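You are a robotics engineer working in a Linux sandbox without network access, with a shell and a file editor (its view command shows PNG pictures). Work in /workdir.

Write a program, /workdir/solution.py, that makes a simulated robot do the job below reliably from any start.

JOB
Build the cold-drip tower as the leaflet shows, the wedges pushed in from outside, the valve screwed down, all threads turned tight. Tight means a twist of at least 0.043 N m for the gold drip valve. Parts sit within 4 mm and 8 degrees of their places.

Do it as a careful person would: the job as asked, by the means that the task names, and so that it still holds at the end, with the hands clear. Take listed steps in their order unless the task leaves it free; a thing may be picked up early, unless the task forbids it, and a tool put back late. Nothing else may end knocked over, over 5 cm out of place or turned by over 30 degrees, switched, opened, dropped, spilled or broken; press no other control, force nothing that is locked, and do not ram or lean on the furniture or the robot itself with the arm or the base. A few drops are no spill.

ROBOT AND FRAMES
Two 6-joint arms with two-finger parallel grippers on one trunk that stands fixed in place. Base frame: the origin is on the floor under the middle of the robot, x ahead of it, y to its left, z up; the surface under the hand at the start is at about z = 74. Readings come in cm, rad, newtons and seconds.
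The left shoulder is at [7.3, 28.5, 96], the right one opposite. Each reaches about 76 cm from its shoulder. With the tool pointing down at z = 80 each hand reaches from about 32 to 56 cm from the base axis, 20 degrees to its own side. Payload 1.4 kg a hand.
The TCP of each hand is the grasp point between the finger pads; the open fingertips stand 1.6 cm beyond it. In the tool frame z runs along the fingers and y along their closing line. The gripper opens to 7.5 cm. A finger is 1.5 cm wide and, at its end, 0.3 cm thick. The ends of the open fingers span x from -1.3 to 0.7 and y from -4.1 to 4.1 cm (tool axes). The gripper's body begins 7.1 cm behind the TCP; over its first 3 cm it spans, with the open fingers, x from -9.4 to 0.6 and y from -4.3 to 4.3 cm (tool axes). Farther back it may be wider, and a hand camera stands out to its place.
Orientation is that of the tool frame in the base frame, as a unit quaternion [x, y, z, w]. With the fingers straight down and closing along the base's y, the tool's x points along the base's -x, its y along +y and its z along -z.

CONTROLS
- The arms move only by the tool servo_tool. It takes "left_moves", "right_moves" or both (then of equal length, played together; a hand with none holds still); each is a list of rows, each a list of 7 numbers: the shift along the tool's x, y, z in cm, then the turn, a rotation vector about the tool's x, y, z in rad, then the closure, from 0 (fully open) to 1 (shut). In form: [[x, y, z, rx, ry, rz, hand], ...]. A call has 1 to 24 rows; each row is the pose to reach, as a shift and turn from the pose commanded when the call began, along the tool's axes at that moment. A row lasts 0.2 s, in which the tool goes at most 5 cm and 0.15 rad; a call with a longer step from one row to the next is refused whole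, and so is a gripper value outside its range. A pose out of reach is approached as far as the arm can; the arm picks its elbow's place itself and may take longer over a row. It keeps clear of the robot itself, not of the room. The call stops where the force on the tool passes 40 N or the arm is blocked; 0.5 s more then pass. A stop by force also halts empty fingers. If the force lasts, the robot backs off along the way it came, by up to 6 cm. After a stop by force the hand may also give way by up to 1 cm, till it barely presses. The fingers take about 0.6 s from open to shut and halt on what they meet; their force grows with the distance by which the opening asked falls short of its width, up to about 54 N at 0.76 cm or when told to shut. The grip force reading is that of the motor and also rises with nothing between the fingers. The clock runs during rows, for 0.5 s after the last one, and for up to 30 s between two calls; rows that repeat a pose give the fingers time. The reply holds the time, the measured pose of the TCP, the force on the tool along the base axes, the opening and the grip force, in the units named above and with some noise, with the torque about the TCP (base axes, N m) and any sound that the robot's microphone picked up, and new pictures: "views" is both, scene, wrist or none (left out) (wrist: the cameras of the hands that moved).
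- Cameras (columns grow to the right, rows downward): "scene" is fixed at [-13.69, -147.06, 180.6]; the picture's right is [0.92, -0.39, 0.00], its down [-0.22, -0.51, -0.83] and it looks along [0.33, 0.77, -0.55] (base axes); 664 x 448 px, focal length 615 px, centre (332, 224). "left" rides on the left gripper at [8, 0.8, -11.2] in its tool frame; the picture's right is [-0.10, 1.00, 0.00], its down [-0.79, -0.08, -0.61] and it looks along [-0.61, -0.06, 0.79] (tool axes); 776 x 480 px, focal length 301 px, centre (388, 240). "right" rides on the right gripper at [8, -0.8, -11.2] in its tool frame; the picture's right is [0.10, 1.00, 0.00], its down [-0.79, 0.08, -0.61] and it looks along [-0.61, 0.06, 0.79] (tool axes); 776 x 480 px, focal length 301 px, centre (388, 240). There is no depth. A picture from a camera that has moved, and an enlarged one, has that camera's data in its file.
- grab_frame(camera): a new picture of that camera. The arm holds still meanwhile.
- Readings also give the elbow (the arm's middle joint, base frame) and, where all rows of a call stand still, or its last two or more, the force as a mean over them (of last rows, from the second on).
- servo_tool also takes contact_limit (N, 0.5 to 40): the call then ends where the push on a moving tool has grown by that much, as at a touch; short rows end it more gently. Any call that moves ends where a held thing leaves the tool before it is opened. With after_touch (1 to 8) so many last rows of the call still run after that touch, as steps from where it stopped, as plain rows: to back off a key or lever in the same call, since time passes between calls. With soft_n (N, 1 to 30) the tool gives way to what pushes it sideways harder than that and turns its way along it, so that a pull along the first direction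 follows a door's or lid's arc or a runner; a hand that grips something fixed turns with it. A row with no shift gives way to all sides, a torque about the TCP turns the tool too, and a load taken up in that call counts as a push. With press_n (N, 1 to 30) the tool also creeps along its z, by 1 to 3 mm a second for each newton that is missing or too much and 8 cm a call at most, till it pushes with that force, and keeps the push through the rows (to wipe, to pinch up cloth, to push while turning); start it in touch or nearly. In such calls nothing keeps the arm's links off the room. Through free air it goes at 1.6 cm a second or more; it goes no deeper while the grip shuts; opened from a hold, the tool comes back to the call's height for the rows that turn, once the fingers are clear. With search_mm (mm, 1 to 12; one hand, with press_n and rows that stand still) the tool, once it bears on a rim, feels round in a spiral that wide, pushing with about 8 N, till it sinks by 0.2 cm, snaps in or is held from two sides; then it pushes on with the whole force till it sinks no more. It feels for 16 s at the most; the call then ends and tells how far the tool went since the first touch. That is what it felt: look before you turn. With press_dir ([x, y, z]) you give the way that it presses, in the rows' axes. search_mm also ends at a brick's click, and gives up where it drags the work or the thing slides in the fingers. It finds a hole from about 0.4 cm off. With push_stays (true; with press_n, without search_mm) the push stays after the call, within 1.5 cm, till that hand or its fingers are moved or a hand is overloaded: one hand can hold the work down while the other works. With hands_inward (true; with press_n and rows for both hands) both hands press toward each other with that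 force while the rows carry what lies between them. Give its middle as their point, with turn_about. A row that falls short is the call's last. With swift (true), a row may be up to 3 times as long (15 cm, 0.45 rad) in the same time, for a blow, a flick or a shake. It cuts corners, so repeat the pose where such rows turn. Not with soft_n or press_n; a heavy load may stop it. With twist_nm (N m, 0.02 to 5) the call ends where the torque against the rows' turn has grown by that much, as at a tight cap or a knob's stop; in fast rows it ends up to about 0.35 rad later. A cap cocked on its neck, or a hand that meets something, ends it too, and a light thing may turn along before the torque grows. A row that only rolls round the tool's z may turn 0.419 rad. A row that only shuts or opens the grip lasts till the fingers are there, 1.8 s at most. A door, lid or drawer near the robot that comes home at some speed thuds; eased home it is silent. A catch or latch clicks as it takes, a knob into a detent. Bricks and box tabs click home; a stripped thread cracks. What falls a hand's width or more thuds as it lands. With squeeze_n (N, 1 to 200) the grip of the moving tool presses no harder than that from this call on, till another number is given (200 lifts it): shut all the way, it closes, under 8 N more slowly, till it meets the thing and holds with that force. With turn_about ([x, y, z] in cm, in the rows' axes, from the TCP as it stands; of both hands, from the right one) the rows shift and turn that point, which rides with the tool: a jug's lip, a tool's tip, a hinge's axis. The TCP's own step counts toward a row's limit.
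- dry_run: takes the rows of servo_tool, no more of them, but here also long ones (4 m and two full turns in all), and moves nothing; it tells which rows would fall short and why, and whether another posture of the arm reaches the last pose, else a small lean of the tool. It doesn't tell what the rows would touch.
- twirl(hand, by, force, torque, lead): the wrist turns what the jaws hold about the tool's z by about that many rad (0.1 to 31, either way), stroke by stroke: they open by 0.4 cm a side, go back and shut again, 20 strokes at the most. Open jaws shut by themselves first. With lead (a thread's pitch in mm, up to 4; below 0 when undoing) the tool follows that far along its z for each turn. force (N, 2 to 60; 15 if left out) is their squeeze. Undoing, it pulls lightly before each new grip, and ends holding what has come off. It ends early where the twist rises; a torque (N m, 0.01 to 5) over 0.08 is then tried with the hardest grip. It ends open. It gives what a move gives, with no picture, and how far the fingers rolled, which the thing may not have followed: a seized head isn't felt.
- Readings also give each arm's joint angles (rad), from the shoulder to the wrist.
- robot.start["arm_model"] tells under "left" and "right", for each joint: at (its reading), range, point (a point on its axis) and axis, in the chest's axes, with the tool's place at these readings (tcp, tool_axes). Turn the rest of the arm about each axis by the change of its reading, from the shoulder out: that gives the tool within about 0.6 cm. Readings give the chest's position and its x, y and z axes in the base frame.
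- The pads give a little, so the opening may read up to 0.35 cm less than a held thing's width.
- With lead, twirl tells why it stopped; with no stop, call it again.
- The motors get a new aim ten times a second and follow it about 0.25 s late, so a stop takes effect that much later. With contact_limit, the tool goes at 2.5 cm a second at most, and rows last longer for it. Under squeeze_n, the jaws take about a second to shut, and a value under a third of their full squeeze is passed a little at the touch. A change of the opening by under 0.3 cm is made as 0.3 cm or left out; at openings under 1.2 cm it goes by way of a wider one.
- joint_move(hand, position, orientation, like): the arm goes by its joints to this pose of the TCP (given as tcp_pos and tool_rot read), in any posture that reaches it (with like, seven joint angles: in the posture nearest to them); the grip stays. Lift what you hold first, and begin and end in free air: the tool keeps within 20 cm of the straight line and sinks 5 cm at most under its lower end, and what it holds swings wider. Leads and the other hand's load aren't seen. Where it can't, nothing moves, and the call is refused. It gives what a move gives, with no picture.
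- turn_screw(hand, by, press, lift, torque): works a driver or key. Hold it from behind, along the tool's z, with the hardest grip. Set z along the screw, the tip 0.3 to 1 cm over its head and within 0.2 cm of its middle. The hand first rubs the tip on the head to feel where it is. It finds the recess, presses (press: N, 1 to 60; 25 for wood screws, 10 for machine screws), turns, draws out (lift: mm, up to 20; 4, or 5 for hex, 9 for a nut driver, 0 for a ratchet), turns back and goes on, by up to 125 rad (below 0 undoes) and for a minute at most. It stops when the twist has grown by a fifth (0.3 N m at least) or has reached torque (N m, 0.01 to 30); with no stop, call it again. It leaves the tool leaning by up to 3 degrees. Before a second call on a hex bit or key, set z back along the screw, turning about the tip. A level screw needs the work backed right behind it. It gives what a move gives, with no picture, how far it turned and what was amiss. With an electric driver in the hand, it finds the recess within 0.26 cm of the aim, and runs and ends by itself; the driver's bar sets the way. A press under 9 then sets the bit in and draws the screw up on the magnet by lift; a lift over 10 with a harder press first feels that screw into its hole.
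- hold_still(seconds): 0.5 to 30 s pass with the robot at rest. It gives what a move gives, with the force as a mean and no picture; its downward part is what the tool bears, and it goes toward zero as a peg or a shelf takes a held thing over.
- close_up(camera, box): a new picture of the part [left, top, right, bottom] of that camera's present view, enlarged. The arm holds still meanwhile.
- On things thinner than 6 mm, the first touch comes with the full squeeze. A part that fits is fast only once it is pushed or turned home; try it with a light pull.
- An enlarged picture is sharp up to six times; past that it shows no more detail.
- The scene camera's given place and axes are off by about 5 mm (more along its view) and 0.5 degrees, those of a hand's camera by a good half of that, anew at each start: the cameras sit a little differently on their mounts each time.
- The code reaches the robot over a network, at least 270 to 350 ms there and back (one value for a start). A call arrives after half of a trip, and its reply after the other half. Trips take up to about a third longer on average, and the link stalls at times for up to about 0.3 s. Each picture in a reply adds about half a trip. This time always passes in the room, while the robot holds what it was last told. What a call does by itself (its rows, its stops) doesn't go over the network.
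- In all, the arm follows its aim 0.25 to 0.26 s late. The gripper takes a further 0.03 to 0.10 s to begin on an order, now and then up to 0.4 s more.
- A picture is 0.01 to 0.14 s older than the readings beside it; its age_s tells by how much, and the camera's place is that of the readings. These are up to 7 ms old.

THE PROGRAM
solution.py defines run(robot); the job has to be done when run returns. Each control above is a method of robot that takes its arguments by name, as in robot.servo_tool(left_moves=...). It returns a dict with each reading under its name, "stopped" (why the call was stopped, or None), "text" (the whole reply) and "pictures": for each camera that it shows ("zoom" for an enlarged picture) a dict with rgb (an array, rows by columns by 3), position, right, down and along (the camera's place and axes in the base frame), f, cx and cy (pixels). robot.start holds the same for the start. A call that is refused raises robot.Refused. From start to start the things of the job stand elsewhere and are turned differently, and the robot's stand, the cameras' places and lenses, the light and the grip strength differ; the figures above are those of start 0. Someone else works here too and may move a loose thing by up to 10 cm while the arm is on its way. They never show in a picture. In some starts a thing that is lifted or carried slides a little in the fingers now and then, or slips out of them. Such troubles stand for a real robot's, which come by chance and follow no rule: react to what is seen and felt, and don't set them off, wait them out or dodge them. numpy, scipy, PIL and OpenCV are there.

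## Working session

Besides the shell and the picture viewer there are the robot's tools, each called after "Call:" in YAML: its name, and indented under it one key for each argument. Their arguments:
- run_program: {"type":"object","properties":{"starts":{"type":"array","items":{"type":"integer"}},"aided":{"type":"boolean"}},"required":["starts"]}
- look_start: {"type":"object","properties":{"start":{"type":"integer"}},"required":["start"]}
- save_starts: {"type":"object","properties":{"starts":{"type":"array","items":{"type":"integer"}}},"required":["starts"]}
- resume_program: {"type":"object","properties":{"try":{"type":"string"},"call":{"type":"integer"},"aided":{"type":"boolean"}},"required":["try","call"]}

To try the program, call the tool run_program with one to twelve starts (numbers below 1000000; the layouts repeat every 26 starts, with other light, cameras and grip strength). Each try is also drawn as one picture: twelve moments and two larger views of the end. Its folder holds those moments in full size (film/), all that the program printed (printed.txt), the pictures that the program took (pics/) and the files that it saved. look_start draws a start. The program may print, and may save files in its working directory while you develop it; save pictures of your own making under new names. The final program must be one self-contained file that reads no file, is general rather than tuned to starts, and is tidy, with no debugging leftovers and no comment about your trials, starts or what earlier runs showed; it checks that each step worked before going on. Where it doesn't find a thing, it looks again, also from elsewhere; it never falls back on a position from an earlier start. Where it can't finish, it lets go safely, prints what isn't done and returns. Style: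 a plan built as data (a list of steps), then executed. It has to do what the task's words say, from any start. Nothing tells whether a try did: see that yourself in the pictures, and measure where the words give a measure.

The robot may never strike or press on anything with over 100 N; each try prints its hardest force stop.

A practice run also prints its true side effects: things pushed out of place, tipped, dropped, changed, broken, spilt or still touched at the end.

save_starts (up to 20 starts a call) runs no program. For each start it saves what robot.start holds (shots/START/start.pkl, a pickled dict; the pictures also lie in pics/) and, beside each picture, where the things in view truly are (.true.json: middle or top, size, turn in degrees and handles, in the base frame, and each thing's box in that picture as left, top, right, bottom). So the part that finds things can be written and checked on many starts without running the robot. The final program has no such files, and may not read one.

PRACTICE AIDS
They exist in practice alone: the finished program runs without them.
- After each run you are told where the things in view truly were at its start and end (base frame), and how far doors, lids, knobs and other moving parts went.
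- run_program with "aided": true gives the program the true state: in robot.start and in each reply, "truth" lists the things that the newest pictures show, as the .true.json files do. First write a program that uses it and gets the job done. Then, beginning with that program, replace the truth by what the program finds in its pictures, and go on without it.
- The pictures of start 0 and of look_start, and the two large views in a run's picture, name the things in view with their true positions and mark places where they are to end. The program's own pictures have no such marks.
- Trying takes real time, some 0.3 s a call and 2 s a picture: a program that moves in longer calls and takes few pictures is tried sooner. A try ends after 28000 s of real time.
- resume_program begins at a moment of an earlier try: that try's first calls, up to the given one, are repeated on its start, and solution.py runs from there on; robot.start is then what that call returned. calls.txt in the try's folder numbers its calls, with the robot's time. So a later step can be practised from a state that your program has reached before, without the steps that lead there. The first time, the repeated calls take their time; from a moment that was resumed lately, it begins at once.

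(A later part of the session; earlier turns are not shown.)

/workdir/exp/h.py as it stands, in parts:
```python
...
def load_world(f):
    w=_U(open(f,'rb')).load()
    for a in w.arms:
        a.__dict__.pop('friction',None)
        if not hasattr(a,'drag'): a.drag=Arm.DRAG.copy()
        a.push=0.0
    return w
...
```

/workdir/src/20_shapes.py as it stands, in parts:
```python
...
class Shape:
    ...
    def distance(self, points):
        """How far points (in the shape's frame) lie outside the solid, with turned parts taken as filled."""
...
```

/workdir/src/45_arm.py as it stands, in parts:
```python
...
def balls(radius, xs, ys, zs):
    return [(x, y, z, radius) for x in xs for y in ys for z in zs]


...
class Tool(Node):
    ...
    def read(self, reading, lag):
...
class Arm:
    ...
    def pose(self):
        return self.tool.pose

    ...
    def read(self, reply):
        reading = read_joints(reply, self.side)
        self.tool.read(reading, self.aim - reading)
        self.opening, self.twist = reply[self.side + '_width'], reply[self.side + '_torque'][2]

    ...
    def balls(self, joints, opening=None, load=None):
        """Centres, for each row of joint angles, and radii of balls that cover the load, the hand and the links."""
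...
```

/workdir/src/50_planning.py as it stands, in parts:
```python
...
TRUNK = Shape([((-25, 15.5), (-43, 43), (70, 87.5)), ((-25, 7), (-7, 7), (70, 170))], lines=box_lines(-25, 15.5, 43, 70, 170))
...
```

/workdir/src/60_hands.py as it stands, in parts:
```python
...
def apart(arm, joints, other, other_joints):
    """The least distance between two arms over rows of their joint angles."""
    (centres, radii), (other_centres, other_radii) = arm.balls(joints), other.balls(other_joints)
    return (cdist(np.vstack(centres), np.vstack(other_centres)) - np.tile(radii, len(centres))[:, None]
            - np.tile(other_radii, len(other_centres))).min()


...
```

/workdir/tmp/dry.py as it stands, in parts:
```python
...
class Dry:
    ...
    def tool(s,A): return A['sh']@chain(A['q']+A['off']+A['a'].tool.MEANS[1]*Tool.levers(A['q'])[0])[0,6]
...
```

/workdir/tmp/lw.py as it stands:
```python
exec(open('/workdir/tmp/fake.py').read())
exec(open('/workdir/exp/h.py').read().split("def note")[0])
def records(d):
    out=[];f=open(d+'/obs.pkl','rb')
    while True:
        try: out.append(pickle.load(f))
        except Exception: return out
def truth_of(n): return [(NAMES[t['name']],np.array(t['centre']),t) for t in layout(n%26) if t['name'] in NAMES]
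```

```bash
cd /workdir && sed -n '650,657p' runs/029_start1/calls.txt | cut -c1-400; cat src/45_arm.py
```

```text
650 1038.2 s close_up
651 1041.0 s servo_tool
652 1041.3 s close_up
653 1043.2 s servo_tool
654 1043.5 s close_up
655 1046.5 s servo_tool
656 1046.9 s close_up
657 1049.9 s servo_tool


# ---------------------------------------------------------------- an arm

FULL_OPENING = 7.5
WEIGHTS = {'base': 2.6, 'upright': 0.65, 'carafe': 0.6, 'short shelf': 0.5, 'long shelf': 0.55, 'brewing glass': 0.45, 'blue glass': 0.5}
FINGER_BACK = np.array([(0.65, 0.276, 1.6), (0.65, 0.759, -1.125), (0.65, 2.3, -4.8), (0.65, 2.3, -7.0)])
FINGER_PAD = np.array([(0.65, 0, 1.6), (-0.42, 0, 1.6), (-1.44, 0, 0.58), (-4.54, 0, -4.35)])


def both_fingers(points, opening):
    """Points of the finger on the tool's +y side, given from its pad, and their twins on the other."""
    points = np.array(points, float)
    points[..., 1] += opening / 2
    twins = points.copy()
    twins[..., 1] *= -1
    return np.concatenate([points, twins])


def balls(radius, xs, ys, zs):
    return [(x, y, z, radius) for x in xs for y in ys for z in zs]


def finger_balls():
    """Balls that fill a finger; those of the tip, which is steered by sight, may come closer to things."""
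    result = []
    for z in (1.38, 0.7, 0.0, -0.8, -1.7, -2.7, -3.9, -5.9):
        radius = max(np.interp(-z, -FINGER_BACK[:, 2], FINGER_BACK[:, 1]) / 2, 0.22)
        far = np.interp(-z, (-1.6, -0.6, 3.8, 5.1), (-0.45, -1.5, -5.5, -9.9))
        spared = np.interp(z, (-1.5, 0.7), (0, 0.4))
        result += balls(radius - spared, np.linspace(far + radius, 0.65 - radius, 2 + int(-far / (1 + radius))), [radius], [z])
    return np.array(result + balls(1.5, np.linspace(-8.4, -2.4, 4), [1.5], [-5.9]))


FINGER_BALLS = finger_balls()
PALM_BALLS = np.array(balls(1.2, np.linspace(-8.5, -0.5, 5), np.linspace(-3.6, 3.6, 5), [-7.4])
                      + balls(3.1, [-4.4], [0], np.linspace(-10.5, -18.5, 5)) + balls(1.5, [-8.3], [0], [-9.5])
                      + balls(0.7, np.linspace(-1, 6.5, 8), [0], [-12.3])
                      + balls(2.0, [8.4], [0], [-12.0]))
LINK_BALLS = {1: np.array(balls(4.2, [0], [0], np.linspace(0, 26.4, 6))),
              2: np.array(balls(3.8, np.linspace(4, 24.5, 6), [0], [6.0])),
              3: np.array(balls(3.6, [0], [0], [-3.0]) + balls(2.2, [4.8], [0], [-3.4]) + balls(2.0, [5.2, 8.1], [-1.2, 1.2], [-8.6, -6.1]))}


class Tool(Node):
    """The tool's frame.  The true joint angles differ from the read ones by an offset, by sag under the
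    hand's weight, by play on the side the motor pulls to, and by a slack that changes as they move."""
    MEANS = np.array([[0] * 6, [0, 0, 0, 1e-3, 0, 0], [2.7e-3, 1e-3, 1e-3, 1e-3, 2.5e-3, 2.5e-3], [0] * 6], float)
    DEVIATIONS = np.array([[0.02, 0.03, 0.03, 0.06, 0.04, 0.06], [1e-6, 3e-4, 3e-4, 8e-4, 1e-3, 1e-3],
                           [1e-3] * 6, [1.5e-3, 1.5e-3, 1.5e-3, 2.5e-3, 2.5e-3, 2.5e-3]])

    def __init__(self, belief, shoulder, reading):
        super().__init__(belief, shoulder, None, np.diag(self.DEVIATIONS.ravel() ** 2))
        self.errors, self.reading = self.MEANS.copy(), reading
        self.read(reading, np.zeros(6))

    @staticmethod
    def levers(joints, point=(-3.5, 0, -9.0)):
        """The lever about each joint of a weight at a point of the tool (the hand's own if left out), for rows of joint angles."""
        frames = chain(joints)
        arms = (frames[:, 6] @ (*point, 1))[:, None, :3] - frames[:, :6, :3, 3]
        return -cross(frames[:, range(6), :3, AXES].swapaxes(0, 1), arms)[..., 2]

    def read(self, reading, lag):
        kept = np.exp(-np.abs(reading - self.reading) / 0.03 - 0.003)
        slack = slice(self.part.stop - 6, self.part.stop)
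        slope = np.zeros((6, len(self.belief.covariance)))
        slope[:, slack] = np.diag(kept)
        self.belief.replace(slack, slope, np.diag((1 - kept ** 2) * self.DEVIATIONS[3] ** 2))
        self.errors[3] *= kept
        self.reading, self.side = reading, np.tanh(lag / 0.004)
        self.causes = np.array([np.ones(6), self.levers(reading)[0], -self.side, np.ones(6)])
        self.correct(np.zeros(24))

    def correct(self, step):
        self.errors += step.reshape(4, 6)
        self.joints = self.reading + (self.errors * self.causes).sum(0)
        self.frames = chain(self.joints)[0]
        self.local = self.frames[6]

    def own_slope(self, point):
        return np.tile(jacobian(self.outer @ self.frames, point), 4) * self.causes.ravel()

    def readings_for(self, joints):
        """What the motors will read at these true joint angles, play aside."""
        return joints - self.errors[0] - self.errors[1] * self.levers(joints)


class Arm:
    """One arm with its hand and camera.  It is steered by joint angles, with friction made up for."""
    ROW_TIME, MOST_ROWS = 0.2, 24
    SCATTER = 0.002
    DRAG = np.array([(-6, -3, -9, -11.5, -12.5, -12), (6, -4, 3, 11.5, 12.5, 12)]) * 1e-3
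    DRAG_PER_LEVER = np.array([0, 0.55, 0.35, 0.4, 0.5, 0]) * 1e-3
    STIFFNESS = np.array([8000, 8000, 8000, 1000, 1000, 1000])

    def __init__(self, world, side, start):
        self.world, self.side = world, side
        self.outward = 1 if side == 'left' else -1
        belief, reading = world.belief, read_joints(start, side)
        shoulder = Node(belief, None, pose((6, 30 * self.outward, 96)), np.diag(np.array([1.5, 0.6, 0.5, 0.01, 0.02, 0.005]) ** 2))
        self.nominal_shoulder = shoulder.pose
        self.tool = Tool(belief, shoulder, reading)
        self.nominal_mount = inverse(shoulder.pose @ chain(reading)[0, 6]) @ camera_pose(start['pictures'][side])
        self.camera = Camera(side, start['pictures'][side], belief, self.tool, self.nominal_mount, doubt(0.35, 0.004))
        self.aim, self.opening, self.closure = reading, start[side + '_width'], 0.0
        self.drag = self.DRAG.copy()
        self.held, self.hold, self.push, self.twist = None, None, 0.0, 0.0

    @property
    def pose(self):
        return self.tool.pose

    @property
    def joints(self):
        return self.tool.joints

    def friction(self, reading):
        """How far each joint trails its aim on the way down and on the way up, with what the hand holds or pushes down."""
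        band = self.drag + np.outer((-1, 1), self.DRAG_PER_LEVER * np.abs(Tool.levers(reading)[0]))
        if self.held:
            band -= WEIGHTS.get(self.held.kind, 0.2) * Tool.levers(reading, carry(self.held.local, self.held.shape.middle)) / self.STIFFNESS
        return band + self.push * Tool.levers(reading, PAD) / self.STIFFNESS

    def resting_aim(self):
        """An aim at which the joints stay where they are."""
        band = self.friction(self.tool.reading)
        return self.tool.reading + np.clip(self.aim - self.tool.reading, *(0.65 * band + 0.35 * band.mean(0)))

    def read(self, reply):
        reading = read_joints(reply, self.side)
        self.tool.read(reading, self.aim - reading)
        self.opening, self.twist = reply[self.side + '_width'], reply[self.side + '_torque'][2]

    def read_picture(self, picture):
        """The camera's place in a picture tells the present readings."""
        reading = joints_for(inverse(self.nominal_shoulder) @ camera_pose(picture) @ inverse(self.nominal_mount))
        self.tool.read(reading, self.aim - reading)

    def solve(self, tools):
        """True joint angles for tool poses in the room."""
        return joints_for(inverse(self.tool.outer) @ tools)

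    def margin(self, joints):
        """How far rows of joint angles stay from the joints' limits and from a stretched elbow."""
        readings = self.tool.readings_for(np.nan_to_num(joints).reshape(-1, 6)).reshape(joints.shape)
        margin = np.minimum(np.minimum(readings - LOWEST, HIGHEST - readings).min(-1), (joints[..., 2] + 1.1) / 2)
        return np.nan_to_num(margin, nan=-1.0)

    def balls(self, joints, opening=None, load=None):
        """Centres, for each row of joint angles, and radii of balls that cover the load, the hand and the links."""
        frames = self.tool.outer @ chain(joints)
        hand = np.vstack([both_fingers(FINGER_BALLS, self.opening if opening is None else opening), PALM_BALLS])
        if load is not None:
            hand = np.vstack([np.pad(load, ((0, 0), (0, 1))), hand])
        groups = {6: hand, **LINK_BALLS}
        centres = [group[:, :3] @ frames[:, i, :3, :3].swapaxes(1, 2) + frames[:, i, None, :3, 3] for i, group in groups.items()]
        return np.hstack(centres), np.concatenate([group[:, 3] for group in groups.values()])

    def resync(self):
        """Makes the commanded pose the read one."""
        self.aim = self.tool.reading
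        here = self.nominal_shoulder @ chain(self.aim)[0, 6]
        try:
            self.world.call('joint_move', hand=self.side, position=here[:3, 3].tolist(),
                            orientation=Rotation.from_matrix(here[:3, :3]).as_quat().tolist())
        except self.world.robot.Refused:
            pass

    def send(self, aims, **options):
        """Commands rows of motor angles."""
        aims = np.vstack([self.aim, np.clip(aims, LOWEST + 0.004, HIGHEST - 0.004)])
        counts = np.ceil(row_lengths(aims, 4.8, 0.145) + 1e-9).astype(int)
        aims = np.vstack([np.linspace(a, b, n + 1)[1:] for a, b, n in zip(aims, aims[1:], counts)])
        for batch in np.array_split(aims, int(np.ceil(len(aims) / self.MOST_ROWS))):
            moves = inverse(chain(self.aim)[0, 6]) @ chain(batch)[:, 6]
            rows = [[*move[:3, 3].tolist(), *turn_of(move[:3, :3]).tolist(), self.closure] for move in moves]
            self.aim = batch[-1]
            reply = self.world.call('servo_tool', **{self.side + '_moves': rows}, **options)
            if reply['stopped'] or np.abs(self.aim - self.tool.reading).max() > 0.2:
                self.resync()
                raise Trouble(f"the {self.side} arm was stopped: {reply['stopped'] or 'it was held back'}")
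            if self.has_lost_hold():
                raise Trouble(f'the {self.held.kind} has left the fingers')

    def has_lost_hold(self):
        return self.held is not None and self.opening < self.hold.width * 0.7 - 0.2

    def follow(self, path, free=True):
        """Moves through rows of true joint angles; in free air it learns the joints' friction from the move."""
        tool, before = self.tool, self.tool.reading
        readings = tool.readings_for(np.vstack([tool.joints, path]))
        readings = readings[1:] - readings[0] + before
        aims, turning_point, way, resting = [], before, np.zeros(6), self.resting_aim()
        for row, (reading, ahead) in enumerate(zip([before, *readings], [readings[min(3, len(path) - 1)], *readings])):
            moved = ahead - turning_point
            going = (np.abs(moved) > 0.001) | (moved * way > 0)
            way, turning_point = np.where(going, np.sign(moved), way), np.where(going, reading, turning_point)
            friction = self.friction(reading)
            pull = tool.errors[2] * (way - tool.side) + np.where(way > 0, friction[1], friction[0])
            aims.append(np.where(way == 0, resting, reading + pull + (friction.mean(0) - pull) * max(0.45 - 0.15 * row, 0)))
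        self.send(aims + aims[-1:] * 2)
        if free:
            stuck = (tool.reading - before) * way < 0.001 + tool.errors[2] * (1 - way * tool.side)
            surprise = np.clip(self.aim - tool.reading + stuck * way * 0.003 - friction, -0.012, 0.012)
            self.drag = np.clip(self.drag + 0.3 * surprise * [way < 0, way > 0], self.DRAG - 0.012, self.DRAG + 0.012)

    def swing_to(self, joints, pace=1.0):
        """Moves along a straight line in joint space, easing in and out."""
        length = row_lengths(np.linspace(self.joints, joints, 9), 3.6 * pace, 0.11 * pace).max() * 8
        for goal in np.linspace(self.joints, joints, int(length / 17) + 2)[1:]:
            self.follow(self.joints + eased(length / (int(length / 17) + 1)) * (goal - self.joints), free=False)

    def line(self, start, goal, shares):
        """Joint angles at these shares of the straight way between two tool poses."""
        step = difference(goal, start)
        return self.solve(np.array([nudged(start, step * share) for share in np.ravel(shares)]))

    def glide(self, goal, speed=4.0, free=True):
        """Moves the tool along a straight line, in pieces of which each makes up for the error of the last."""
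        start, step = self.pose, difference(goal, self.pose)
        length = max(np.linalg.norm(step[:3]), 25 * np.linalg.norm(step[3:]))
        if self.margin(self.line(start, goal, np.linspace(0.1, 1, 10))).min() < -0.12:
            raise Trouble(f'the {self.side} arm cannot reach there')
        pieces = int(length / 7) + 1
        for share in np.arange(1, pieces + 1) / pieces:
            self.follow(self.line(self.pose, nudged(start, step * share), eased(length / pieces / speed / self.ROW_TIME)), free)

    def circle(self, centre, angle, rise=0.0, free=True):
        """Swings the tool about the upright through a point."""
        start = self.pose
        self.follow(self.solve(np.array([shifted(about(centre, Z * angle * share) @ start, rise * min(4 * share, 1) * Z)
                                         for share in eased(abs(angle) / 0.125).ravel()])), free)

    def bear_down(self, force):
        """From now on the hand pushes down with this force on what it grips."""
        self.push = force
        self.send(np.linspace(self.aim, self.resting_aim(), 5)[1:])

    def jog(self, step, free=True):
        """Turns the joints by small angles."""
        count = 4 + int(np.abs(step).max() / 0.015)
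        self.follow(self.joints + np.arange(1, count + 1)[:, None] / count * step, free)

    def trim(self, error, point, weights, free=True):
        """Makes a small nudge about a point with those joints whose scatter harms it least, as the weights judge an error."""
        slope, error = weights @ jacobian(self.tool.outer @ self.tool.frames, point), weights @ error
        room = self.tool.reading - np.array([LOWEST, HIGHEST]) + (self.friction(self.tool.reading) - [[0.004], [-0.004]])
        slopes = slope * SUBSETS[:, None]
        steps = np.linalg.solve(slopes.swapaxes(1, 2) @ slopes + 50 * np.eye(6), slopes.swapaxes(1, 2) @ error[:, None])[..., 0]
        steps = np.clip(np.sign(steps) * np.maximum(np.abs(steps), 0.0025) * SUBSETS, np.minimum(-room[0], 0), np.maximum(-room[1], 0))
        costs = ((steps @ slope.T - error) ** 2).sum(1) + (slopes ** 2).sum((1, 2)) * self.SCATTER ** 2
        self.jog(steps[costs.argmin()], free)

    def grip(self, opening, squeeze=None):
        """Sets the fingers' opening; with a squeeze, they shut until they hold with that force."""
        self.closure = 1.0 if squeeze else float(np.clip(1 - opening / FULL_OPENING, 0, 1))
        self.send([self.resting_aim()] * (7 if squeeze else 4), **({'squeeze_n': squeeze} if squeeze else {}))


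SUBSETS = np.array(list(itertools.product((0, 1), repeat=6)))[1:]


def row_lengths(joints, shift, angle):
    """The steps between rows of joint angles, as multiples of an allowed shift or turn of the tool."""
    tools = chain(joints)[:, 6]
    shifts = np.linalg.norm(np.diff(tools[:, :3, 3], axis=0), axis=1)
    cosines = ((tools[1:, :3, :3] * tools[:-1, :3, :3]).sum((1, 2)) - 1) / 2
    return np.maximum(shifts / shift, np.arccos(np.clip(cosines, -1, 1)) / angle)


def eased(rows):
    """Shares of a way that takes about that many rows at full speed, as a column."""
    count = int(np.ceil(rows)) + 2
    speeds = np.minimum(np.minimum(np.arange(1, count + 1), np.arange(count, 0, -1)), 3)
    return (np.cumsum(speeds) / speeds.sum())[:, None]
```

```bash
cd /workdir && cat tmp/g5.py; python3 tmp/g5.py 029_start1 right 648 658; cat src/60_hands.py src/50_planning.py
```

```text
exec(open('/workdir/tmp/lw.py').read())
d=glob.glob('/workdir/runs/*'+sys.argv[1])[0];side=sys.argv[2];i=0 if side=='left' else 1
for r in records(d):
    if r[0]=='call' and any(int(a)<=r[1]<=int(b) for a,b in zip(sys.argv[3::2],sys.argv[4::2])):
        q=read_joints(r[4],side);print(r[1],r[2][:5],r[3],'lag',np.round((r[5][i]-q)*1000).astype(int),'F',r[4][side+'_force'],r[4][side+'_torque'],r[4][side+'_width'],r[4][side+'_finger_force'],'tilt %.0f'%(np.arccos(-r[6][i][2,2])/DEG),r[4].get('stopped') or '')
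649 servo {} lag [-12  29  29 -45  15  21] F [-0.9, 1.6, 2.1] [-0.11, -0.01, -0.1] 7.25 0.0 tilt 20 
651 servo {} lag [-10  17  18 -32   8  14] F [0.4, 3.0, 1.0] [-0.01, 0.02, -0.07] 7.25 0.1 tilt 20 
653 servo {} lag [ -29   78   28 -104   15   35] F [-0.7, -1.0, 1.7] [-0.01, -0.01, -0.08] 7.25 0.2 tilt 20 
655 servo {} lag [ -29   85   33 -121   15   36] F [-1.9, -0.4, 1.9] [-0.11, -0.03, -0.06] 7.25 0.0 tilt 19 
657 servo {} lag [ -27   85   39 -121   15   31] F [-1.6, 0.4, 3.9] [-0.07, -0.02, -0.06] 7.25 0.1 tilt 20 


# ---------------------------------------------------------------- moving about

def space_for(arm, without=(), opening=None):
    """The room as it is now, for an arm with what it holds."""
    world = arm.world
    things = {thing: thing.pose for thing in world.things if thing is not arm.held and thing not in without}
    return Space(arm, things, opening, load_of(arm), world.other(arm))


def travel(arm, joints, pace=1.0):
    for via in space_for(arm).route(joints):
        if np.abs(via - arm.joints).max() > 0.03:
            arm.swing_to(via, pace)


def apart(arm, joints, other, other_joints):
    """The least distance between two arms over rows of their joint angles."""
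    (centres, radii), (other_centres, other_radii) = arm.balls(joints), other.balls(other_joints)
    return (cdist(np.vstack(centres), np.vstack(other_centres)) - np.tile(radii, len(centres))[:, None]
            - np.tile(other_radii, len(other_centres))).min()


def park(arm):
    travel(arm, np.array([arm.outward * 1.1, -0.3, 0.45, -0.45, 0, 0]))


def make_room(arm, postures):
    """Parks the other arm if it is near an arm's way to some postures."""
    other, postures = arm.world.other(arm), np.nan_to_num(np.reshape(postures, (-1, 6)))
    if apart(other, other.joints, arm, np.vstack([np.linspace(arm.joints, postures[0], 4)[1:], postures])) < 12:
        park(other)


LOOKOUTS = ((32, 46, 96, 5, 6), (36, 34, 96, 20, 38), (32, 10, 96, -70, 22), (24, 40, 96, 5, -10), (44, 58, 102, 35, 30))


def lookout(arm, x, y, z, heading, tilt):
    """A high posture from which the hand's camera sees a part of the arm's side of the table."""
    return arm.solve(pose((x, y * arm.outward, z), tool_axes(heading * arm.outward * DEG, tilt * DEG)))


def search_from_lookouts(world, least=0):
    """Takes each arm's camera to its lookouts, to the least number of them or until all things are known."""
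    for arm in world.arms:
        park(arm)
    if world.missing():
        world.search_with(world.scene)
    for number, spot in enumerate(LOOKOUTS):
        for arm in world.arms:
            joints = lookout(arm, *spot)
            if number < least or world.missing():
                make_room(arm, joints)
                if space_for(arm).clearance(joints)[0] > 2.5:
                    travel(arm, joints)
                    world.search_with(arm.camera)


def look_again(world, kind, attempt):
    """Looks for a lost thing: first from where the cameras are, then from the lookouts."""
    if attempt:
        return search_from_lookouts(world)
    spot = world.last_seen.get(kind, np.zeros(3))
    for camera in sorted([arm.camera for arm in world.arms], key=lambda eye: np.linalg.norm(eye.pose[:3, 3] - spot))[:1] + [world.scene]:
        if kind in world.missing():
            world.search_with(camera)


def survey(world):
    """Finds all things and calibrates the arms on them."""
    for arm in world.arms:
        arm.resync()
        world.find_fingers(arm)
    world.scan(world.picture(world.scene), ['leaflet', 'rack', 'upright'])
    search_from_lookouts(world, least=2)


# ---------------------------------------------------------------- keeping clear

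TRUNK = Shape([((-25, 15.5), (-43, 43), (70, 87.5)), ((-25, 7), (-7, 7), (70, 170))], lines=box_lines(-25, 15.5, 43, 70, 170))
SHOULDER_ROOM, CRUISING_HEIGHT = 8.5, 9.0
JOINT_LEVERS = np.array([45, 45, 45, 30, 22, 16])


class Space:
    """The room as one arm meets it, with a given opening and load; things maps each obstacle to its pose."""

    def __init__(self, arm, things, opening=None, load=None, other=None):
        self.arm, self.opening, self.load = arm, opening, load
        self.solids = [(thing.shape, inverse(where)) for thing, where in things.items()]
        self.other = other.balls(other.joints, load=load_of(other)) if other else None

    def clearance(self, joints, enough=3.0):
        """The least distance to anything for each row of joint angles, told up to enough."""
        centres, radii = self.arm.balls(joints, self.opening, self.load)
        gaps = np.minimum(centres[..., 2] - TABLE - radii, enough)
        hand = slice(len(radii) - sum(map(len, LINK_BALLS.values())))
        own = np.linalg.norm(centres[:, hand, :2] - self.arm.tool.outer[:2, 3], axis=2) - SHOULDER_ROOM - radii[hand]
        gaps[:, hand] = np.minimum(gaps[:, hand], own)
        low, high = centres.min((0, 1)), centres.max((0, 1))
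        for shape, back in self.solids + [(TRUNK, np.eye(4))]:
            middle = back[:3, :3].T @ (shape.middle - back[:3, 3])
            if np.linalg.norm(middle - np.clip(middle, low, high)) > shape.radius + enough + 4:
                continue
            local = centres @ back[:3, :3].T + back[:3, 3]
            near = np.maximum(shape.low - local, local - shape.high).max(2) < enough + radii
            gaps[near] = np.minimum(gaps[near], shape.distance(local[near]) - np.broadcast_to(radii, near.shape)[near])
        if self.other:
            for centre, radius in zip(*coarse(self.other[0][0], self.other[1])):
                gaps = np.minimum(gaps, np.linalg.norm(centres - centre, axis=2) - radii - radius - 1.5)
        return gaps.min(1)

    def height(self, joints):
        """How far the lowest point is above the table, for each row of joint angles."""
        centres, radii = self.arm.balls(joints, self.opening, self.load)
        return (centres[..., 2] - radii).min(1) - TABLE

    def passable(self, a, b, clear):
        """Whether all postures on the straight way between two are clear."""
        path = np.linspace(a, b, 3 + int(np.abs(b - a) @ JOINT_LEVERS / 2.0))
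        return clear(path[::4]) and clear(path)

    def route(self, goal):
        """Postures to pass on a way to the goal that keeps clear of what is known, and above what may not be."""
        start = self.arm.joints
        ends = np.array([start, goal])
        room, height = self.clearance(ends) - 0.15, self.height(ends) - 0.3

        def clear(path):
            away = np.linalg.norm((path[:, None] - ends) * JOINT_LEVERS, axis=2)
            return ((self.height(path) >= np.minimum((height + 0.2 * np.maximum(away - 8, 0)).min(1), CRUISING_HEIGHT)).all()
                    and (self.clearance(path) >= np.minimum((room + 0.08 * np.maximum(away - 3, 0)).min(1), 2.2)).all())

        if self.passable(start, goal, clear):
            return [goal]
        random = np.random.default_rng(0)
        trees = [[(start, None)], [(goal, None)]]
        for attempt in range(500):
            grown, other = trees[attempt % 2], trees[1 - attempt % 2]
            share, wildness = random.uniform() ** 2, 0.1 + attempt / 300
            via = grown[0][0] + share * (other[0][0] - grown[0][0]) + wildness * random.normal(size=6) * (1, 1, 1, 1, 0.5, 1)
            via += random.uniform() * np.array([0, -0.7, 0.5, 0, 0, 0])
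            if self.arm.margin(via[None])[0] < 0.02 or not clear(via[None]):
                continue
            links = [min(tree, key=lambda node: np.abs(node[0] - via).sum()) for tree in (grown, other)]
            if not self.passable(links[0][0], via, clear):
                continue
            grown.append((via, links[0]))
            if self.passable(via, links[1][0], clear):
                way = branch(grown[-1])[::-1] + branch(links[1])
                return self.shortened(way[::-1] if attempt % 2 else way, clear)
        raise Blocked(f'there is no clear way for the {self.arm.side} arm')

    def shortened(self, way, clear):
        result = [0]
        while result[-1] < len(way) - 1:
            result.append(next(i for i in range(len(way) - 1, result[-1], -1)
                               if i == result[-1] + 1 or self.passable(way[result[-1]], way[i], clear)))
        return [way[i] for i in result[1:]]


def branch(node):
    return [node[0]] + (branch(node[1]) if node[1] else [])


def coarse(centres, radii):
    """Fewer, larger balls that cover the given ones."""
    result, left = [], np.ones(len(radii), bool)
    while left.any():
        i = np.flatnonzero(left)[radii[left].argmax()]
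        reach = np.linalg.norm(centres - centres[i], axis=1) + radii
        covered = left & (reach <= max(radii[i], 3.0) + 0.5)
        result.append((centres[i], reach[covered].max()))
        left &= ~covered
    return map(np.array, zip(*result))


def load_of(arm):
    """Points of what an arm holds, in its tool's frame."""
    return carry(arm.held.local, arm.held.shape.hull) if arm.held else None
```

```bash
cd /workdir && cat tmp/lw.py | head -30; cat > tmp/h1.py <<'EOF'
exec(open('/workdir/tmp/lw.py').read())
d=glob.glob('/workdir/runs/*'+sys.argv[1])[0]
w=load_world(sorted(glob.glob(d+'/w_*'))[-1])
for r in records(d):
    if r[0]=='call' and int(sys.argv[2])<=r[1]<=int(sys.argv[3]):
        for a in w.arms: a.read(r[4])
        L,R=w.arms
        print(r[1],'apart %.1f'%apart(L,L.joints,R,R.joints),'L',L.pose[:3,3].round(1),'R',R.pose[:3,3].round(1),R.tool.reading.round(2),'cam',R.camera.pose[:3,3].round(1),'elbow',r[4]['right_elbow'],r[4]['left_elbow'], 'trunk %.1f'%min(TRUNK.distance(R.balls(R.joints)[0][0])-R.balls(R.joints)[1]))
EOF
python3 tmp/h1.py 029_start1 640 656
```

```text
exec(open('/workdir/tmp/fake.py').read())
exec(open('/workdir/exp/h.py').read().split("def note")[0])
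def records(d):
    out=[];f=open(d+'/obs.pkl','rb')
    while True:
        try: out.append(pickle.load(f))
        except Exception: return out
def truth_of(n): return [(NAMES[t['name']],np.array(t['centre']),t) for t in layout(n%26) if t['name'] in NAMES]
640 apart 27.2 L [17.3 51.5 98.7] R [29.1 -1.9 99.6] [ 0.86  0.09  0.11 -0.6  -0.15 -1.14] cam [ 17.9  -2.  107.4] elbow [8.79, -26.71, 122.28] [4.6, 27.5, 121.9] trunk 4.1
643 apart 27.2 L [17.3 51.5 98.7] R [29.1 -1.9 99.6] [ 0.86  0.09  0.11 -0.6  -0.15 -1.14] cam [ 17.9  -2.  107.4] elbow [8.79, -26.71, 122.28] [4.6, 27.5, 121.9] trunk 4.1
644 apart 21.4 L [17.3 51.5 98.7] R [27.6  2.4 83.4] [ 1.04  0.54  0.13 -0.76 -0.34 -1.4 ] cam [16.9  5.6 91.1] elbow [14.01, -16.6, 118.58] [4.6, 27.5, 121.9] trunk 2.5
647 apart 23.0 L [17.3 51.5 98.7] R [28.9  1.8 80.4] [ 1.    0.59  0.18 -0.88 -0.34 -1.37] cam [18.1  5.1 88.1] elbow [15.02, -15.91, 117.91] [4.6, 27.5, 121.9] trunk 0.6
649 apart 24.0 L [17.3 51.5 98.7] R [29.6  1.7 78.5] [ 0.98  0.63  0.2  -0.95 -0.33 -1.35] cam [18.9  4.9 86.2] elbow [15.81, -15.29, 117.3] [4.6, 27.5, 121.9] trunk 1.0
651 apart 24.4 L [17.3 51.5 98.7] R [29.6  1.4 78.1] [ 0.98  0.63  0.21 -0.97 -0.33 -1.34] cam [18.9  4.5 85.8] elbow [15.8, -15.4, 117.31] [4.6, 27.5, 121.9] trunk 1.0
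653 apart 24.4 L [17.3 51.5 98.7] R [29.6  1.3 78.1] [ 0.98  0.63  0.22 -0.97 -0.33 -1.34] cam [18.8  4.5 85.8] elbow [15.8, -15.4, 117.31] [4.6, 27.5, 121.9] trunk 1.0
655 apart 24.5 L [17.3 51.5 98.7] R [29.5  1.  78.2] [ 0.98  0.63  0.22 -0.96 -0.33 -1.34] cam [18.8  4.3 85.9] elbow [15.8, -15.51, 117.3] [4.6, 27.5, 121.9] trunk 1.0
```

```bash
cd /workdir && awk '$1>=197 && $1<=250' runs/029_start2/log.txt | cut -c1-170; python3 tmp/h1.py 029_start1 632 637; ls runs/029_start2/film runs/029_start2/w_*
```

```text
 198  313.1   check [-0.  -0.3  0.  -0.8  2.3 -9.7] bas100 l:upr98 r:bas83 r:upr99
 199  315.7 SNAP second upright cpu 31
 199  315.7 STEP dish
 199  315.7 PICK dish right cost 2.76 tilt 10 [ 30.33 -26.14  74.73]
 207  333.0   steer r tool z7.43 [-1.  -0.3 -2.1] [ 0  6 -1] x0.4 F [0.6, -0.4, 3.0] w 7.26  r:bas100 r:sho98 r:upr94 r:wed98 r:rac- r:wed- r:dis93 r:dis97
 209  336.4   steer r tool z4.50 [-1.5 -2.3 -0.3] [-1  6  0] x0.9 F [-0.1, -1.3, 3.7] w 7.26  r:dis95
 211  339.6   steer r tool z2.35 [-0.6  0.9 -0.5] [-2  3 -1] x0.6 F [-0.1, -1.3, 2.8] w 7.26  r:dis95
 214  345.4   held [-0.48 -0.12  0.26 -2.12  1.38  0.94] w 5.64
 214  345.4 PLACE dish
 226  369.6   cams [[45.0, -28.0, 90.0], [30.0, 28.0, 103.0]]
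 233  382.3 TROUBLE the tower has moved
 239  403.5 PLACE dish
 250  427.6   cams [[49.0, -11.0, 93.0], [24.0, 20.0, 91.0]]
632 apart 26.2 L [14.7 49.7 99.6] R [28.6  0.8 76. ] [ 0.92  0.67  0.26 -1.05 -0.16 -1.25] cam [19.1  2.9 85.4] elbow [17.19, -15.38, 116.7] [3.2, 24.59, 121.09] trunk 1.3
633 apart 25.4 L [14.7 49.7 99.6] R [28.6  0.8 79.1] [ 0.92  0.6   0.23 -0.94 -0.16 -1.25] cam [19.1  2.9 88.5] elbow [16.3, -16.61, 117.81] [3.2, 24.59, 121.09] trunk 1.9
634 apart 25.0 L [14.7 49.7 99.6] R [28.8  0.9 80.1] [ 0.92  0.59  0.2  -0.9  -0.16 -1.25] cam [19.2  3.1 89.6] elbow [16.12, -16.8, 118.01] [3.2, 24.59, 121.09] trunk 2.6
636 apart 27.5 L [14.7 49.7 99.6] R [31.9 -0.9 92.1] [ 0.82  0.22  0.26 -0.88 -0.13 -1.11] cam [20.7 -1.  99.9] elbow [11.19, -24.39, 121.81] [3.2, 24.59, 121.09] trunk 4.1
637 apart 27.5 L [14.7 49.7 99.5] R [31.8 -0.8 92.1] [ 0.82  0.22  0.26 -0.88 -0.13 -1.11] cam [20.7 -0.9 99.9] elbow [11.19, -24.39, 121.81] [3.2, 24.59, 121.09] trunk 4.1
runs/029_start2/w_0051_look-over-the-table_60.9.pkl
runs/029_start2/w_0082_set-the-base_125.6.pkl
runs/029_start2/w_0132_first-upright_211.9.pkl
runs/029_start2/w_0199_second-upright_315.7.pkl
runs/029_start2/w_0281_dish_466.6.pkl
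runs/029_start2/w_0329_carafe_561.2.pkl
runs/029_start2/w_0394_collar_676.2.pkl
runs/029_start2/w_0477_short-shelf_786.6.pkl
runs/029_start2/w_0523_brewing-glass_865.4.pkl
runs/029_start2/w_0584_basket_971.0.pkl
runs/029_start2/w_0622_spreader_1037.0.pkl
runs/029_start2/w_0678_long-shelf_1120.7.pkl
runs/029_start2/w_0684_first-wedge_1136.0.pkl
runs/029_start2/w_0687_clear-the-left-hand_1145.9.pkl
runs/029_start2/w_0690_clear-the-right-hand_1155.0.pkl

runs/029_start2/film:
00_0s.png
01_34s.png
02_94s.png
03_135s.png
04_190s.png
05_264s.png
06_414s.png
07_575s.png
08_716s.png
09_841s.png
10_1034s.png
11_1155s.png
```

```bash
cd /workdir && cat src/52_grasps.py src/70_site.py src/75_jobs.py
```

```text
# ---------------------------------------------------------------- ways to hold the parts, and their seats

Grasp = namedtuple('Grasp', 'tool width cost')
Grasp.__doc__ = "The tool's pose in a part's frame, the part's width there, and a penalty."
PAD = np.array([0.1, 0, 1.0])
TILTS = (-15, 0, 10, 20, 30, 38, 45, 50)
STANDOFF, HOVER, KNOB_OPENING = 5.0, 1.2, 5.0


def pinch(point, heading, tilt, width, cost=0.0):
    axes = tool_axes(heading * DEG, tilt * DEG)
    return Grasp(pose(point - axes @ PAD, axes), width, cost)


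def pinches(lowest, width, tilts=TILTS, x=0.0, headings=(0,), cost=0.0):
    """Grasps whose fingertips come down to a height on the part; those that show it from aside are preferred."""
    return [pinch((x, 0, lowest + 0.6 * np.cos(tilt * DEG) + 0.55 * np.sin(abs(tilt) * DEG)), heading, tilt, width,
                  cost + abs(tilt - 25) / 100) for tilt in tilts for heading in headings]


GRASPS = {
    'base': pinches(0.7, 2.63, TILTS[1:7], x=9.19, headings=(90, -90)),
    'upright': [pinch((0, 0, height), 90, tilt, 1.2, tilt / 100)
                for height, tilt in ((19.5, 10), (19, 25), (17.5, 40), (16, 55), (14, 70), (13, 85))],
    'short shelf': pinches(0.25, 5.8, (0, 4, 8), x=-4.5) + pinches(0.25, 5.8, (20, 35, 45), x=-3.0)
    + pinches(0.3, 5.8, (47, 50), x=-8.3, cost=0.5),
    'long shelf': pinches(0.25, 5.8, TILTS[:7]) + pinches(0.25, 5.8, TILTS[1:7], x=-3.5, cost=0.3),
    'wedge': pinches(0.3, 1.6, x=-1.0) + pinches(0.7, 1.6, TILTS[1:7], x=-1.4, headings=(180,), cost=0.6),
    'dish': pinches(0.62, 5.8),
    'carafe': pinches(2.3, 5.0),
    'collar': pinches(0.7, 4.8),
    'brewing glass': pinches(3.4, 5.6, TILTS + (60,)),
    'basket': pinches(3.9, 5.6, TILTS + (60,)),
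    'spreader': pinches(0.65, 1.56),
    'blue glass': pinches(4.2, 5.6, TILTS + (60,)),
    'lid': pinches(0.8, 5.6),
    'valve': [pinch(KNOB * Z, 0, tilt, 2.6) for tilt in (60, 72, 84, 96, 108, 120, 130, -45, -60, -75, -90)],
}
CLAMPS = pinches(0.95, 3.2, TILTS[1:] + (60,), x=-0.4, headings=(90, -90))
SQUEEZES = {'base': 60, 'upright': 35, 'short shelf': 45, 'long shelf': 45}

UPRIGHTS = ('first upright', 'second upright')
Seat = namedtuple('Seat', 'name kind on local gates way short', defaults=(Z, 0.0))
Seat.__doc__ = """A part's place: its pose in the frames of the parts it sits on, and the way out of it.  Each gate is a
distance along that way where the fit gets narrower, with the error that may be left there; short is where it is let go."""


def seat_pose(seat, poses, out=0.0):
    """The pose of a part some way out of its seat; poses maps the names of the parts in place to their poses."""
    local = seat.local @ pose(out * seat.way)
    if seat.on == UPRIGHTS:
        a, b = (carry(poses[name], local[:3, 3]) for name in UPRIGHTS)
        return pose((a + b) / 2, turn(Z * np.arctan2(b[1] - a[1], b[0] - a[0])))
    if len(seat.on) == 2:
        shelf, post = (poses[name] for name in seat.on)
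        local = shifted(local, carry(inverse(shelf) @ post, (UPPER_SHOULDER + 1.6) * Z) * (1, 1, 0))
    return poses[seat.on[0]] @ local if seat.on else local


def on_table(kind, x, y, yaw):
    where = resting(kind, x, y, yaw)
    where[2, 3] = TABLE if kind != 'valve' else where[2, 3]
    return Seat('the table', kind, (), where, ((0.3, 0.4),), where[2, :3])


def turns_of(kind):
    """The turns about its own axis that leave a part as it was."""
    count = 24 if SHAPES[kind].round else KINDS[kind].turns
    return np.array([flat_pose(0, 0, 2 * np.pi * i / count, 0) for i in range(count)])


def opening_for(grasp, kind, letting_go=False):
    return min(grasp.width + (0.8 if letting_go or kind == 'base' else 1.5), FULL_OPENING)


def backed(tools, distance):
    return tools @ pose(-distance * Z)


def grasp_costs(arm, kind, grasps, stations, things, letting_go=False):
    """What each grasp and turn costs for a part that passes some poses and is taken or left at the first of them.

    things maps obstacles to their poses."""
    tools = np.array(stations) @ (turns_of(kind) @ np.array([grasp.tool for grasp in grasps])[:, None])[:, :, None]
    joints = arm.solve(np.concatenate([tools, backed(tools[:, :, :1], STANDOFF / 2), backed(tools[:, :, :1], STANDOFF)], 2))
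    margin, room = arm.margin(joints).min(2), np.full(tools.shape[:2], -1.0)
    for i, grasp in enumerate(grasps):
        possible = margin[i] > -0.05
        if possible.any():
            space = Space(arm, things, opening_for(grasp, kind, letting_go))
            room[i, possible] = space.clearance(joints[i, possible], 1.5).reshape(possible.sum(), -1).min(1)
    return 6 * np.exp(-np.maximum(room, -1) / 0.35) + 4 * np.exp(-np.maximum(margin, -0.2) / 0.06) + [[grasp.cost / 2] for grasp in grasps]


def taking_costs(arm, thing, where, things):
    return grasp_costs(arm, thing.kind, GRASPS[thing.kind], [where, shifted(where, 3 * Z)], things)


def giving_costs(arm, seat, poses, things, grasps=None):
    stations = [seat_pose(seat, poses, out) for out in np.linspace(seat.short, seat.gates[0][0] + 0.5, 3)]
    stations.append(shifted(stations[-1], HOVER * Z))
    return grasp_costs(arm, seat.kind, grasps or GRASPS[seat.kind], stations, things, letting_go=True)


def clamping_costs(arm, wedge, things):
    return grasp_costs(arm, 'wedge', CLAMPS, [wedge], things)[:, 0]


def best_stroke(arms, valve, things):
    """The cost, the arm, the grasp and the angle of the best way to turn the knob of a valve at a pose."""
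    options, step = [], 10
    for arm, tilt in itertools.product(arms, (10, 20, 30, 40, 50, 60)):
        grasps = pinches(7.45, 2.6, [tilt], headings=range(0, -480, -step))
        tools = valve @ np.array([grasp.tool for grasp in grasps])
        joints = arm.solve(np.array([tools, pose(0.8 * Z) @ tools, backed(tools, 3.0)]))
        margin = arm.margin(joints).min(0)
        fine = margin > 0.1
        if fine.any():
            fine[fine] = Space(arm, things, KNOB_OPENING).clearance(joints[0, fine]) > 1.5
        for first in range(360 // step):
            span = max(np.cumprod(fine[first:first + 13]).sum() - 1, 0) * step
            options.append((240 / (span + 10) + tilt / 60 - min(margin[first], 0.4), arm, grasps[first], span * DEG))
    return min(options, key=lambda option: option[0])


Move = namedtuple('Move', 'cost arm grasp turn')
TOO_COSTLY = 7.0


def best_move(arms, kind, taking, giving):
    """The best arm, grasp and turn to take a part with, from each arm's costs at the two ends."""
    totals = np.array([a.min(1) + b.min(1) for a, b in zip(taking, giving)])
    side, grasp = np.unravel_index(totals.argmin(), totals.shape)
    return Move(totals.min(), arms[side], GRASPS[kind][grasp], turns_of(kind)[taking[side][grasp].argmin()])


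SEATS = {seat.name: seat for seat in (
    Seat('first upright', 'upright', ('base',), pose((-SLOT_AT, 0, 0.4)), ((1.6, 0.07),)),
    Seat('second upright', 'upright', ('base',), pose((SLOT_AT, 0, 0.4)), ((1.6, 0.07),)),
    Seat('dish', 'dish', ('base',), pose(1.55 * Z), ((0.45, 0.09),)),
    Seat('carafe', 'carafe', ('dish',), pose(0.4 * Z), ((1.1, 0.12),)),
    Seat('collar', 'collar', ('carafe',), pose(5.4 * Z), ((0.8, 0.07),)),
    Seat('short shelf', 'short shelf', UPRIGHTS, pose(LOWER_SHOULDER * Z), ((12.6, 0.09), (9.5, 0.1))),
    Seat('brewing glass', 'brewing glass', ('short shelf',), pose(-1.4 * Z), ((2.6, 0.15),)),
    Seat('basket', 'basket', ('brewing glass',), pose(1.46 * Z), ((3.84, 0.25), (1.04, 0.12))),
    Seat('spreader', 'spreader', ('basket',), pose(4.05 * Z), ((0.65, 0.12),)),
    Seat('long shelf', 'long shelf', UPRIGHTS, pose(UPPER_SHOULDER * Z), ((3.1, 0.09),)),
    Seat('first wedge', 'wedge', ('long shelf', 'first upright'), flat_pose(-0.6, 0, 0, 1.28), ((2.4, 0.07),), -X, 1.0),
    Seat('second wedge', 'wedge', ('long shelf', 'second upright'), flat_pose(0.6, 0, np.pi, 1.28), ((2.4, 0.07),), -X, 1.0),
    Seat('blue glass', 'blue glass', ('long shelf',), pose(-1.4 * Z), ((2.6, 0.15),)),
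    Seat('lid', 'lid', ('blue glass',), pose(6.78 * Z), ((0.72, 0.06),)),
    Seat('valve', 'valve', ('lid',), pose(-5.18 * Z), ((6.95, 0.1),), Z, 0.25),
)}


# ---------------------------------------------------------------- choosing where to build

Standin = namedtuple('Standin', 'name shape')
STOPOVER_COST = 2.5
TABLE_EDGE = 19.0
HARDEST_FIRST = ('first wedge', 'second wedge', 'short shelf', 'long shelf', 'valve', 'lid')


def room_at(shape, where, things):
    """The gap between a shape at a pose and the nearest of some things."""
    back = inverse(where)
    return min([shape.distance(carry(back @ there, thing.shape.hull)).min() for thing, there in things.items()
                if np.linalg.norm(carry(back @ there, thing.shape.middle) - shape.middle) < shape.radius + thing.shape.radius + 6] + [6.0])


def move_cost(arms, kind, taking, giving):
    """The cost of bringing a part, directly or by way of the table."""
    detour = np.min(taking) + np.min(giving) + STOPOVER_COST if kind != 'upright' else np.inf
    return min(best_move(arms, kind, taking, giving).cost, detour)


def rehearse(world, site, loose, limit):
    """The cost of building the tower at a site among the loose things, or infinity if it passes a limit."""
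    base, = world.all('base')
    poses, rooms, things = {'base': site}, {}, {**loose, Standin('base', base.shape): site}
    for name, seat in SEATS.items():
        part = next((thing for thing in things if thing in loose and thing.kind == seat.kind), None)
        things = {thing: where for thing, where in things.items() if thing is not part}
        rooms[name], poses[name] = (part, things), seat_pose(seat, poses)
        things = {**things, Standin(name, SHAPES[seat.kind]): poses[name]}
    total = 0.0
    for name in sorted(SEATS, key=lambda name: name not in HARDEST_FIRST):
        part, things = rooms[name]
        giving = [giving_costs(arm, SEATS[name], poses, things) for arm in world.arms]
        cost = np.min(giving)
        if part and cost < TOO_COSTLY:
            taking = [taking_costs(arm, part, part.pose, things) for arm in world.arms]
            cost = move_cost(world.arms, part.kind, taking, giving)
        total += min(cost, 20) + 20 * (cost > TOO_COSTLY)
        if total > limit:
            return np.inf
    for name in ('first wedge', 'second wedge'):
        total += min(np.min([clamping_costs(arm, poses[name], rooms[name][1]) for arm in world.arms]), 20)
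    return total + best_stroke(world.arms, poses['valve'], rooms['lid'][1])[0]


def sites(base, loose):
    """Free poses for the base, each unlike those before it; first those with room around them that lie square before the robot."""
    spots = np.array(list(itertools.product(np.arange(25, 47, 1.5), np.arange(-45, 46, 1.5))))
    points = np.vstack([carry(where, thing.shape.hull) for thing, where in loose.items() if thing.kind != 'upright'])
    points = np.unique(np.round(points * (1, 1, 0.5) * 2) / 2, axis=0) * (1, 1, 2)
    options = []
    for yaw in np.arange(0, 180, 10) * DEG:
        axes = turn(Z * yaw)[:2, :2]
        beyond = np.abs((spots @ axes)[:, None] - points[:, :2] @ axes) - base.shape.high[:2]
        gaps = np.linalg.norm(np.maximum(beyond, 0), axis=2)
        edge = spots[:, 0] - np.abs(axes[0]) @ base.shape.high[:2] - TABLE_EDGE
        crowding = np.exp(-(gaps - 0.6 * np.minimum(points[:, 2] - TABLE, 8)).min(1) / 2.5)
        ranks = np.hypot((spots[:, 0] - 31) / 8, spots[:, 1] / 9) + abs(np.cos(yaw)) + crowding
        options += [(rank, *spot, yaw) for rank, spot, free in zip(ranks, spots, (gaps.min(1) > 1.3) & (edge > 0)) if free]
    chosen = np.zeros((0, 3))
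    for _, *site in sorted(options):
        if (np.hypot(np.linalg.norm(chosen[:, :2] - site[:2], axis=1) / 4, wrap(chosen[:, 2] - site[2], np.pi) / 0.3) > 1).all():
            chosen = np.vstack([chosen, site])
            yield flat_pose(*site)


# ---------------------------------------------------------------- the steps

def loose_parts(world, kind):
    """The parts of a kind that are not in their places; looks for them if none is known."""
    for attempt in range(3):
        parts = [thing for thing in world.all(kind) if thing not in world.placed.values()]
        if parts:
            return parts
        look_again(world, kind, attempt)
    raise Trouble(f'the {kind} is not to be seen')


def stopovers(world, thing):
    """Free seats on the table for a thing, nearest first, with the obstacles that they are free of."""
    things = obstacles(world, thing)
    spots = sorted(itertools.product(range(28, 53, 6), range(-48, 49, 6)), key=lambda spot: np.hypot(spot[0] - 36, abs(spot[1]) - 15))
    yaws = np.arange(0, 360 / KINDS[thing.kind].turns, 30) * DEG if KINDS[thing.kind].turns else [0.0]
    seats = (on_table(thing.kind, *spot, yaw) for spot in spots for yaw in yaws)
    return (seat for seat in seats if room_at(thing.shape, seat.local, things) > 3)


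def plan_move(world, thing, seat):
    """The best first move toward a seat, and where it leads: to that seat, or to a stopover for a new grasp."""
    things = obstacles(world, thing)
    taking = [taking_costs(arm, thing, thing.pose, things) for arm in world.arms]
    giving = [giving_costs(arm, seat, world.poses(), things) for arm in world.arms]
    move = best_move(world.arms, thing.kind, taking, giving)
    best, least = (move.cost, move, seat), np.min(taking) + np.min(giving) + STOPOVER_COST
    for stopover in itertools.islice(stopovers(world, thing), 80 * (thing.kind != 'upright')):
        if best[0] < least + 2 or least > 3 * TOO_COSTLY:
            break
        there = [taking_costs(arm, thing, stopover.local, things) for arm in world.arms]
        move = best_move(world.arms, thing.kind, taking, there)
        cost = move.cost + best_move(world.arms, thing.kind, there, giving).cost + STOPOVER_COST
        best = min(best, (cost, move, stopover), key=lambda option: option[0])
    return best


def put_down(arm):
    """Sets what an arm holds on a free spot of the table."""
    world, thing = arm.world, arm.held
    hold, things = arm.hold._replace(tool=inverse(thing.local)), obstacles(world, thing)
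    seats = list(itertools.islice(stopovers(world, thing), 0, 200, 1 if thing.shape.round else 3))
    costs = [giving_costs(arm, seat, {}, things, [hold]).min() + 0.02 * rank for rank, seat in enumerate(seats)]
    if not seats:
        raise Trouble(f'there is no room for the {thing.kind} on the table')
    place(arm, seats[np.argmin(costs)])


def fetch(world, seat):
    """Picks up a part for a seat; tells the arm, and the seat or the stopover to which it is to bring the part."""
    thing, (cost, move, goal) = min(((thing, plan_move(world, thing, seat)) for thing in loose_parts(world, seat.kind)),
                                    key=lambda option: option[1][0])
    if cost > 3 * TOO_COSTLY:
        raise Trouble(f'no hand can bring the {seat.kind} to its place')
    pick(thing, move)
    return move.arm, goal


def bring(world, seat):
    """Brings a part of the seat's kind into the seat."""
    for _ in range(4):
        arm, goal = next(((arm, seat) for arm in world.arms if arm.held), None) or fetch(world, seat)
        try:
            place(arm, goal)
            if goal is seat:
                return
        except Awkward:
            put_down(arm)
    raise Trouble(f'the {seat.kind} cannot be taken in a way that suits its place')


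def fit_part(world, name):
    bring(world, SEATS[name])


def set_base(world):
    """Moves the base to where the hands can best build on it, unless it is there already."""
    base, = loose_parts(world, 'base')
    loose = obstacles(world, base)
    least, best = rehearse(world, base.pose, loose, np.inf) - STOPOVER_COST, None
    for count, site in enumerate(itertools.islice(sites(base, loose), 60)):
        if count > 10 and least < 27:
            break
        cost = rehearse(world, site, loose, least)
        if cost < least:
            least, best = cost, on_table('base', *site[:2, 3], yaw_of(site))
    if best:
        bring(world, best)
    world.placed['base'], = loose_parts(world, 'base')
```

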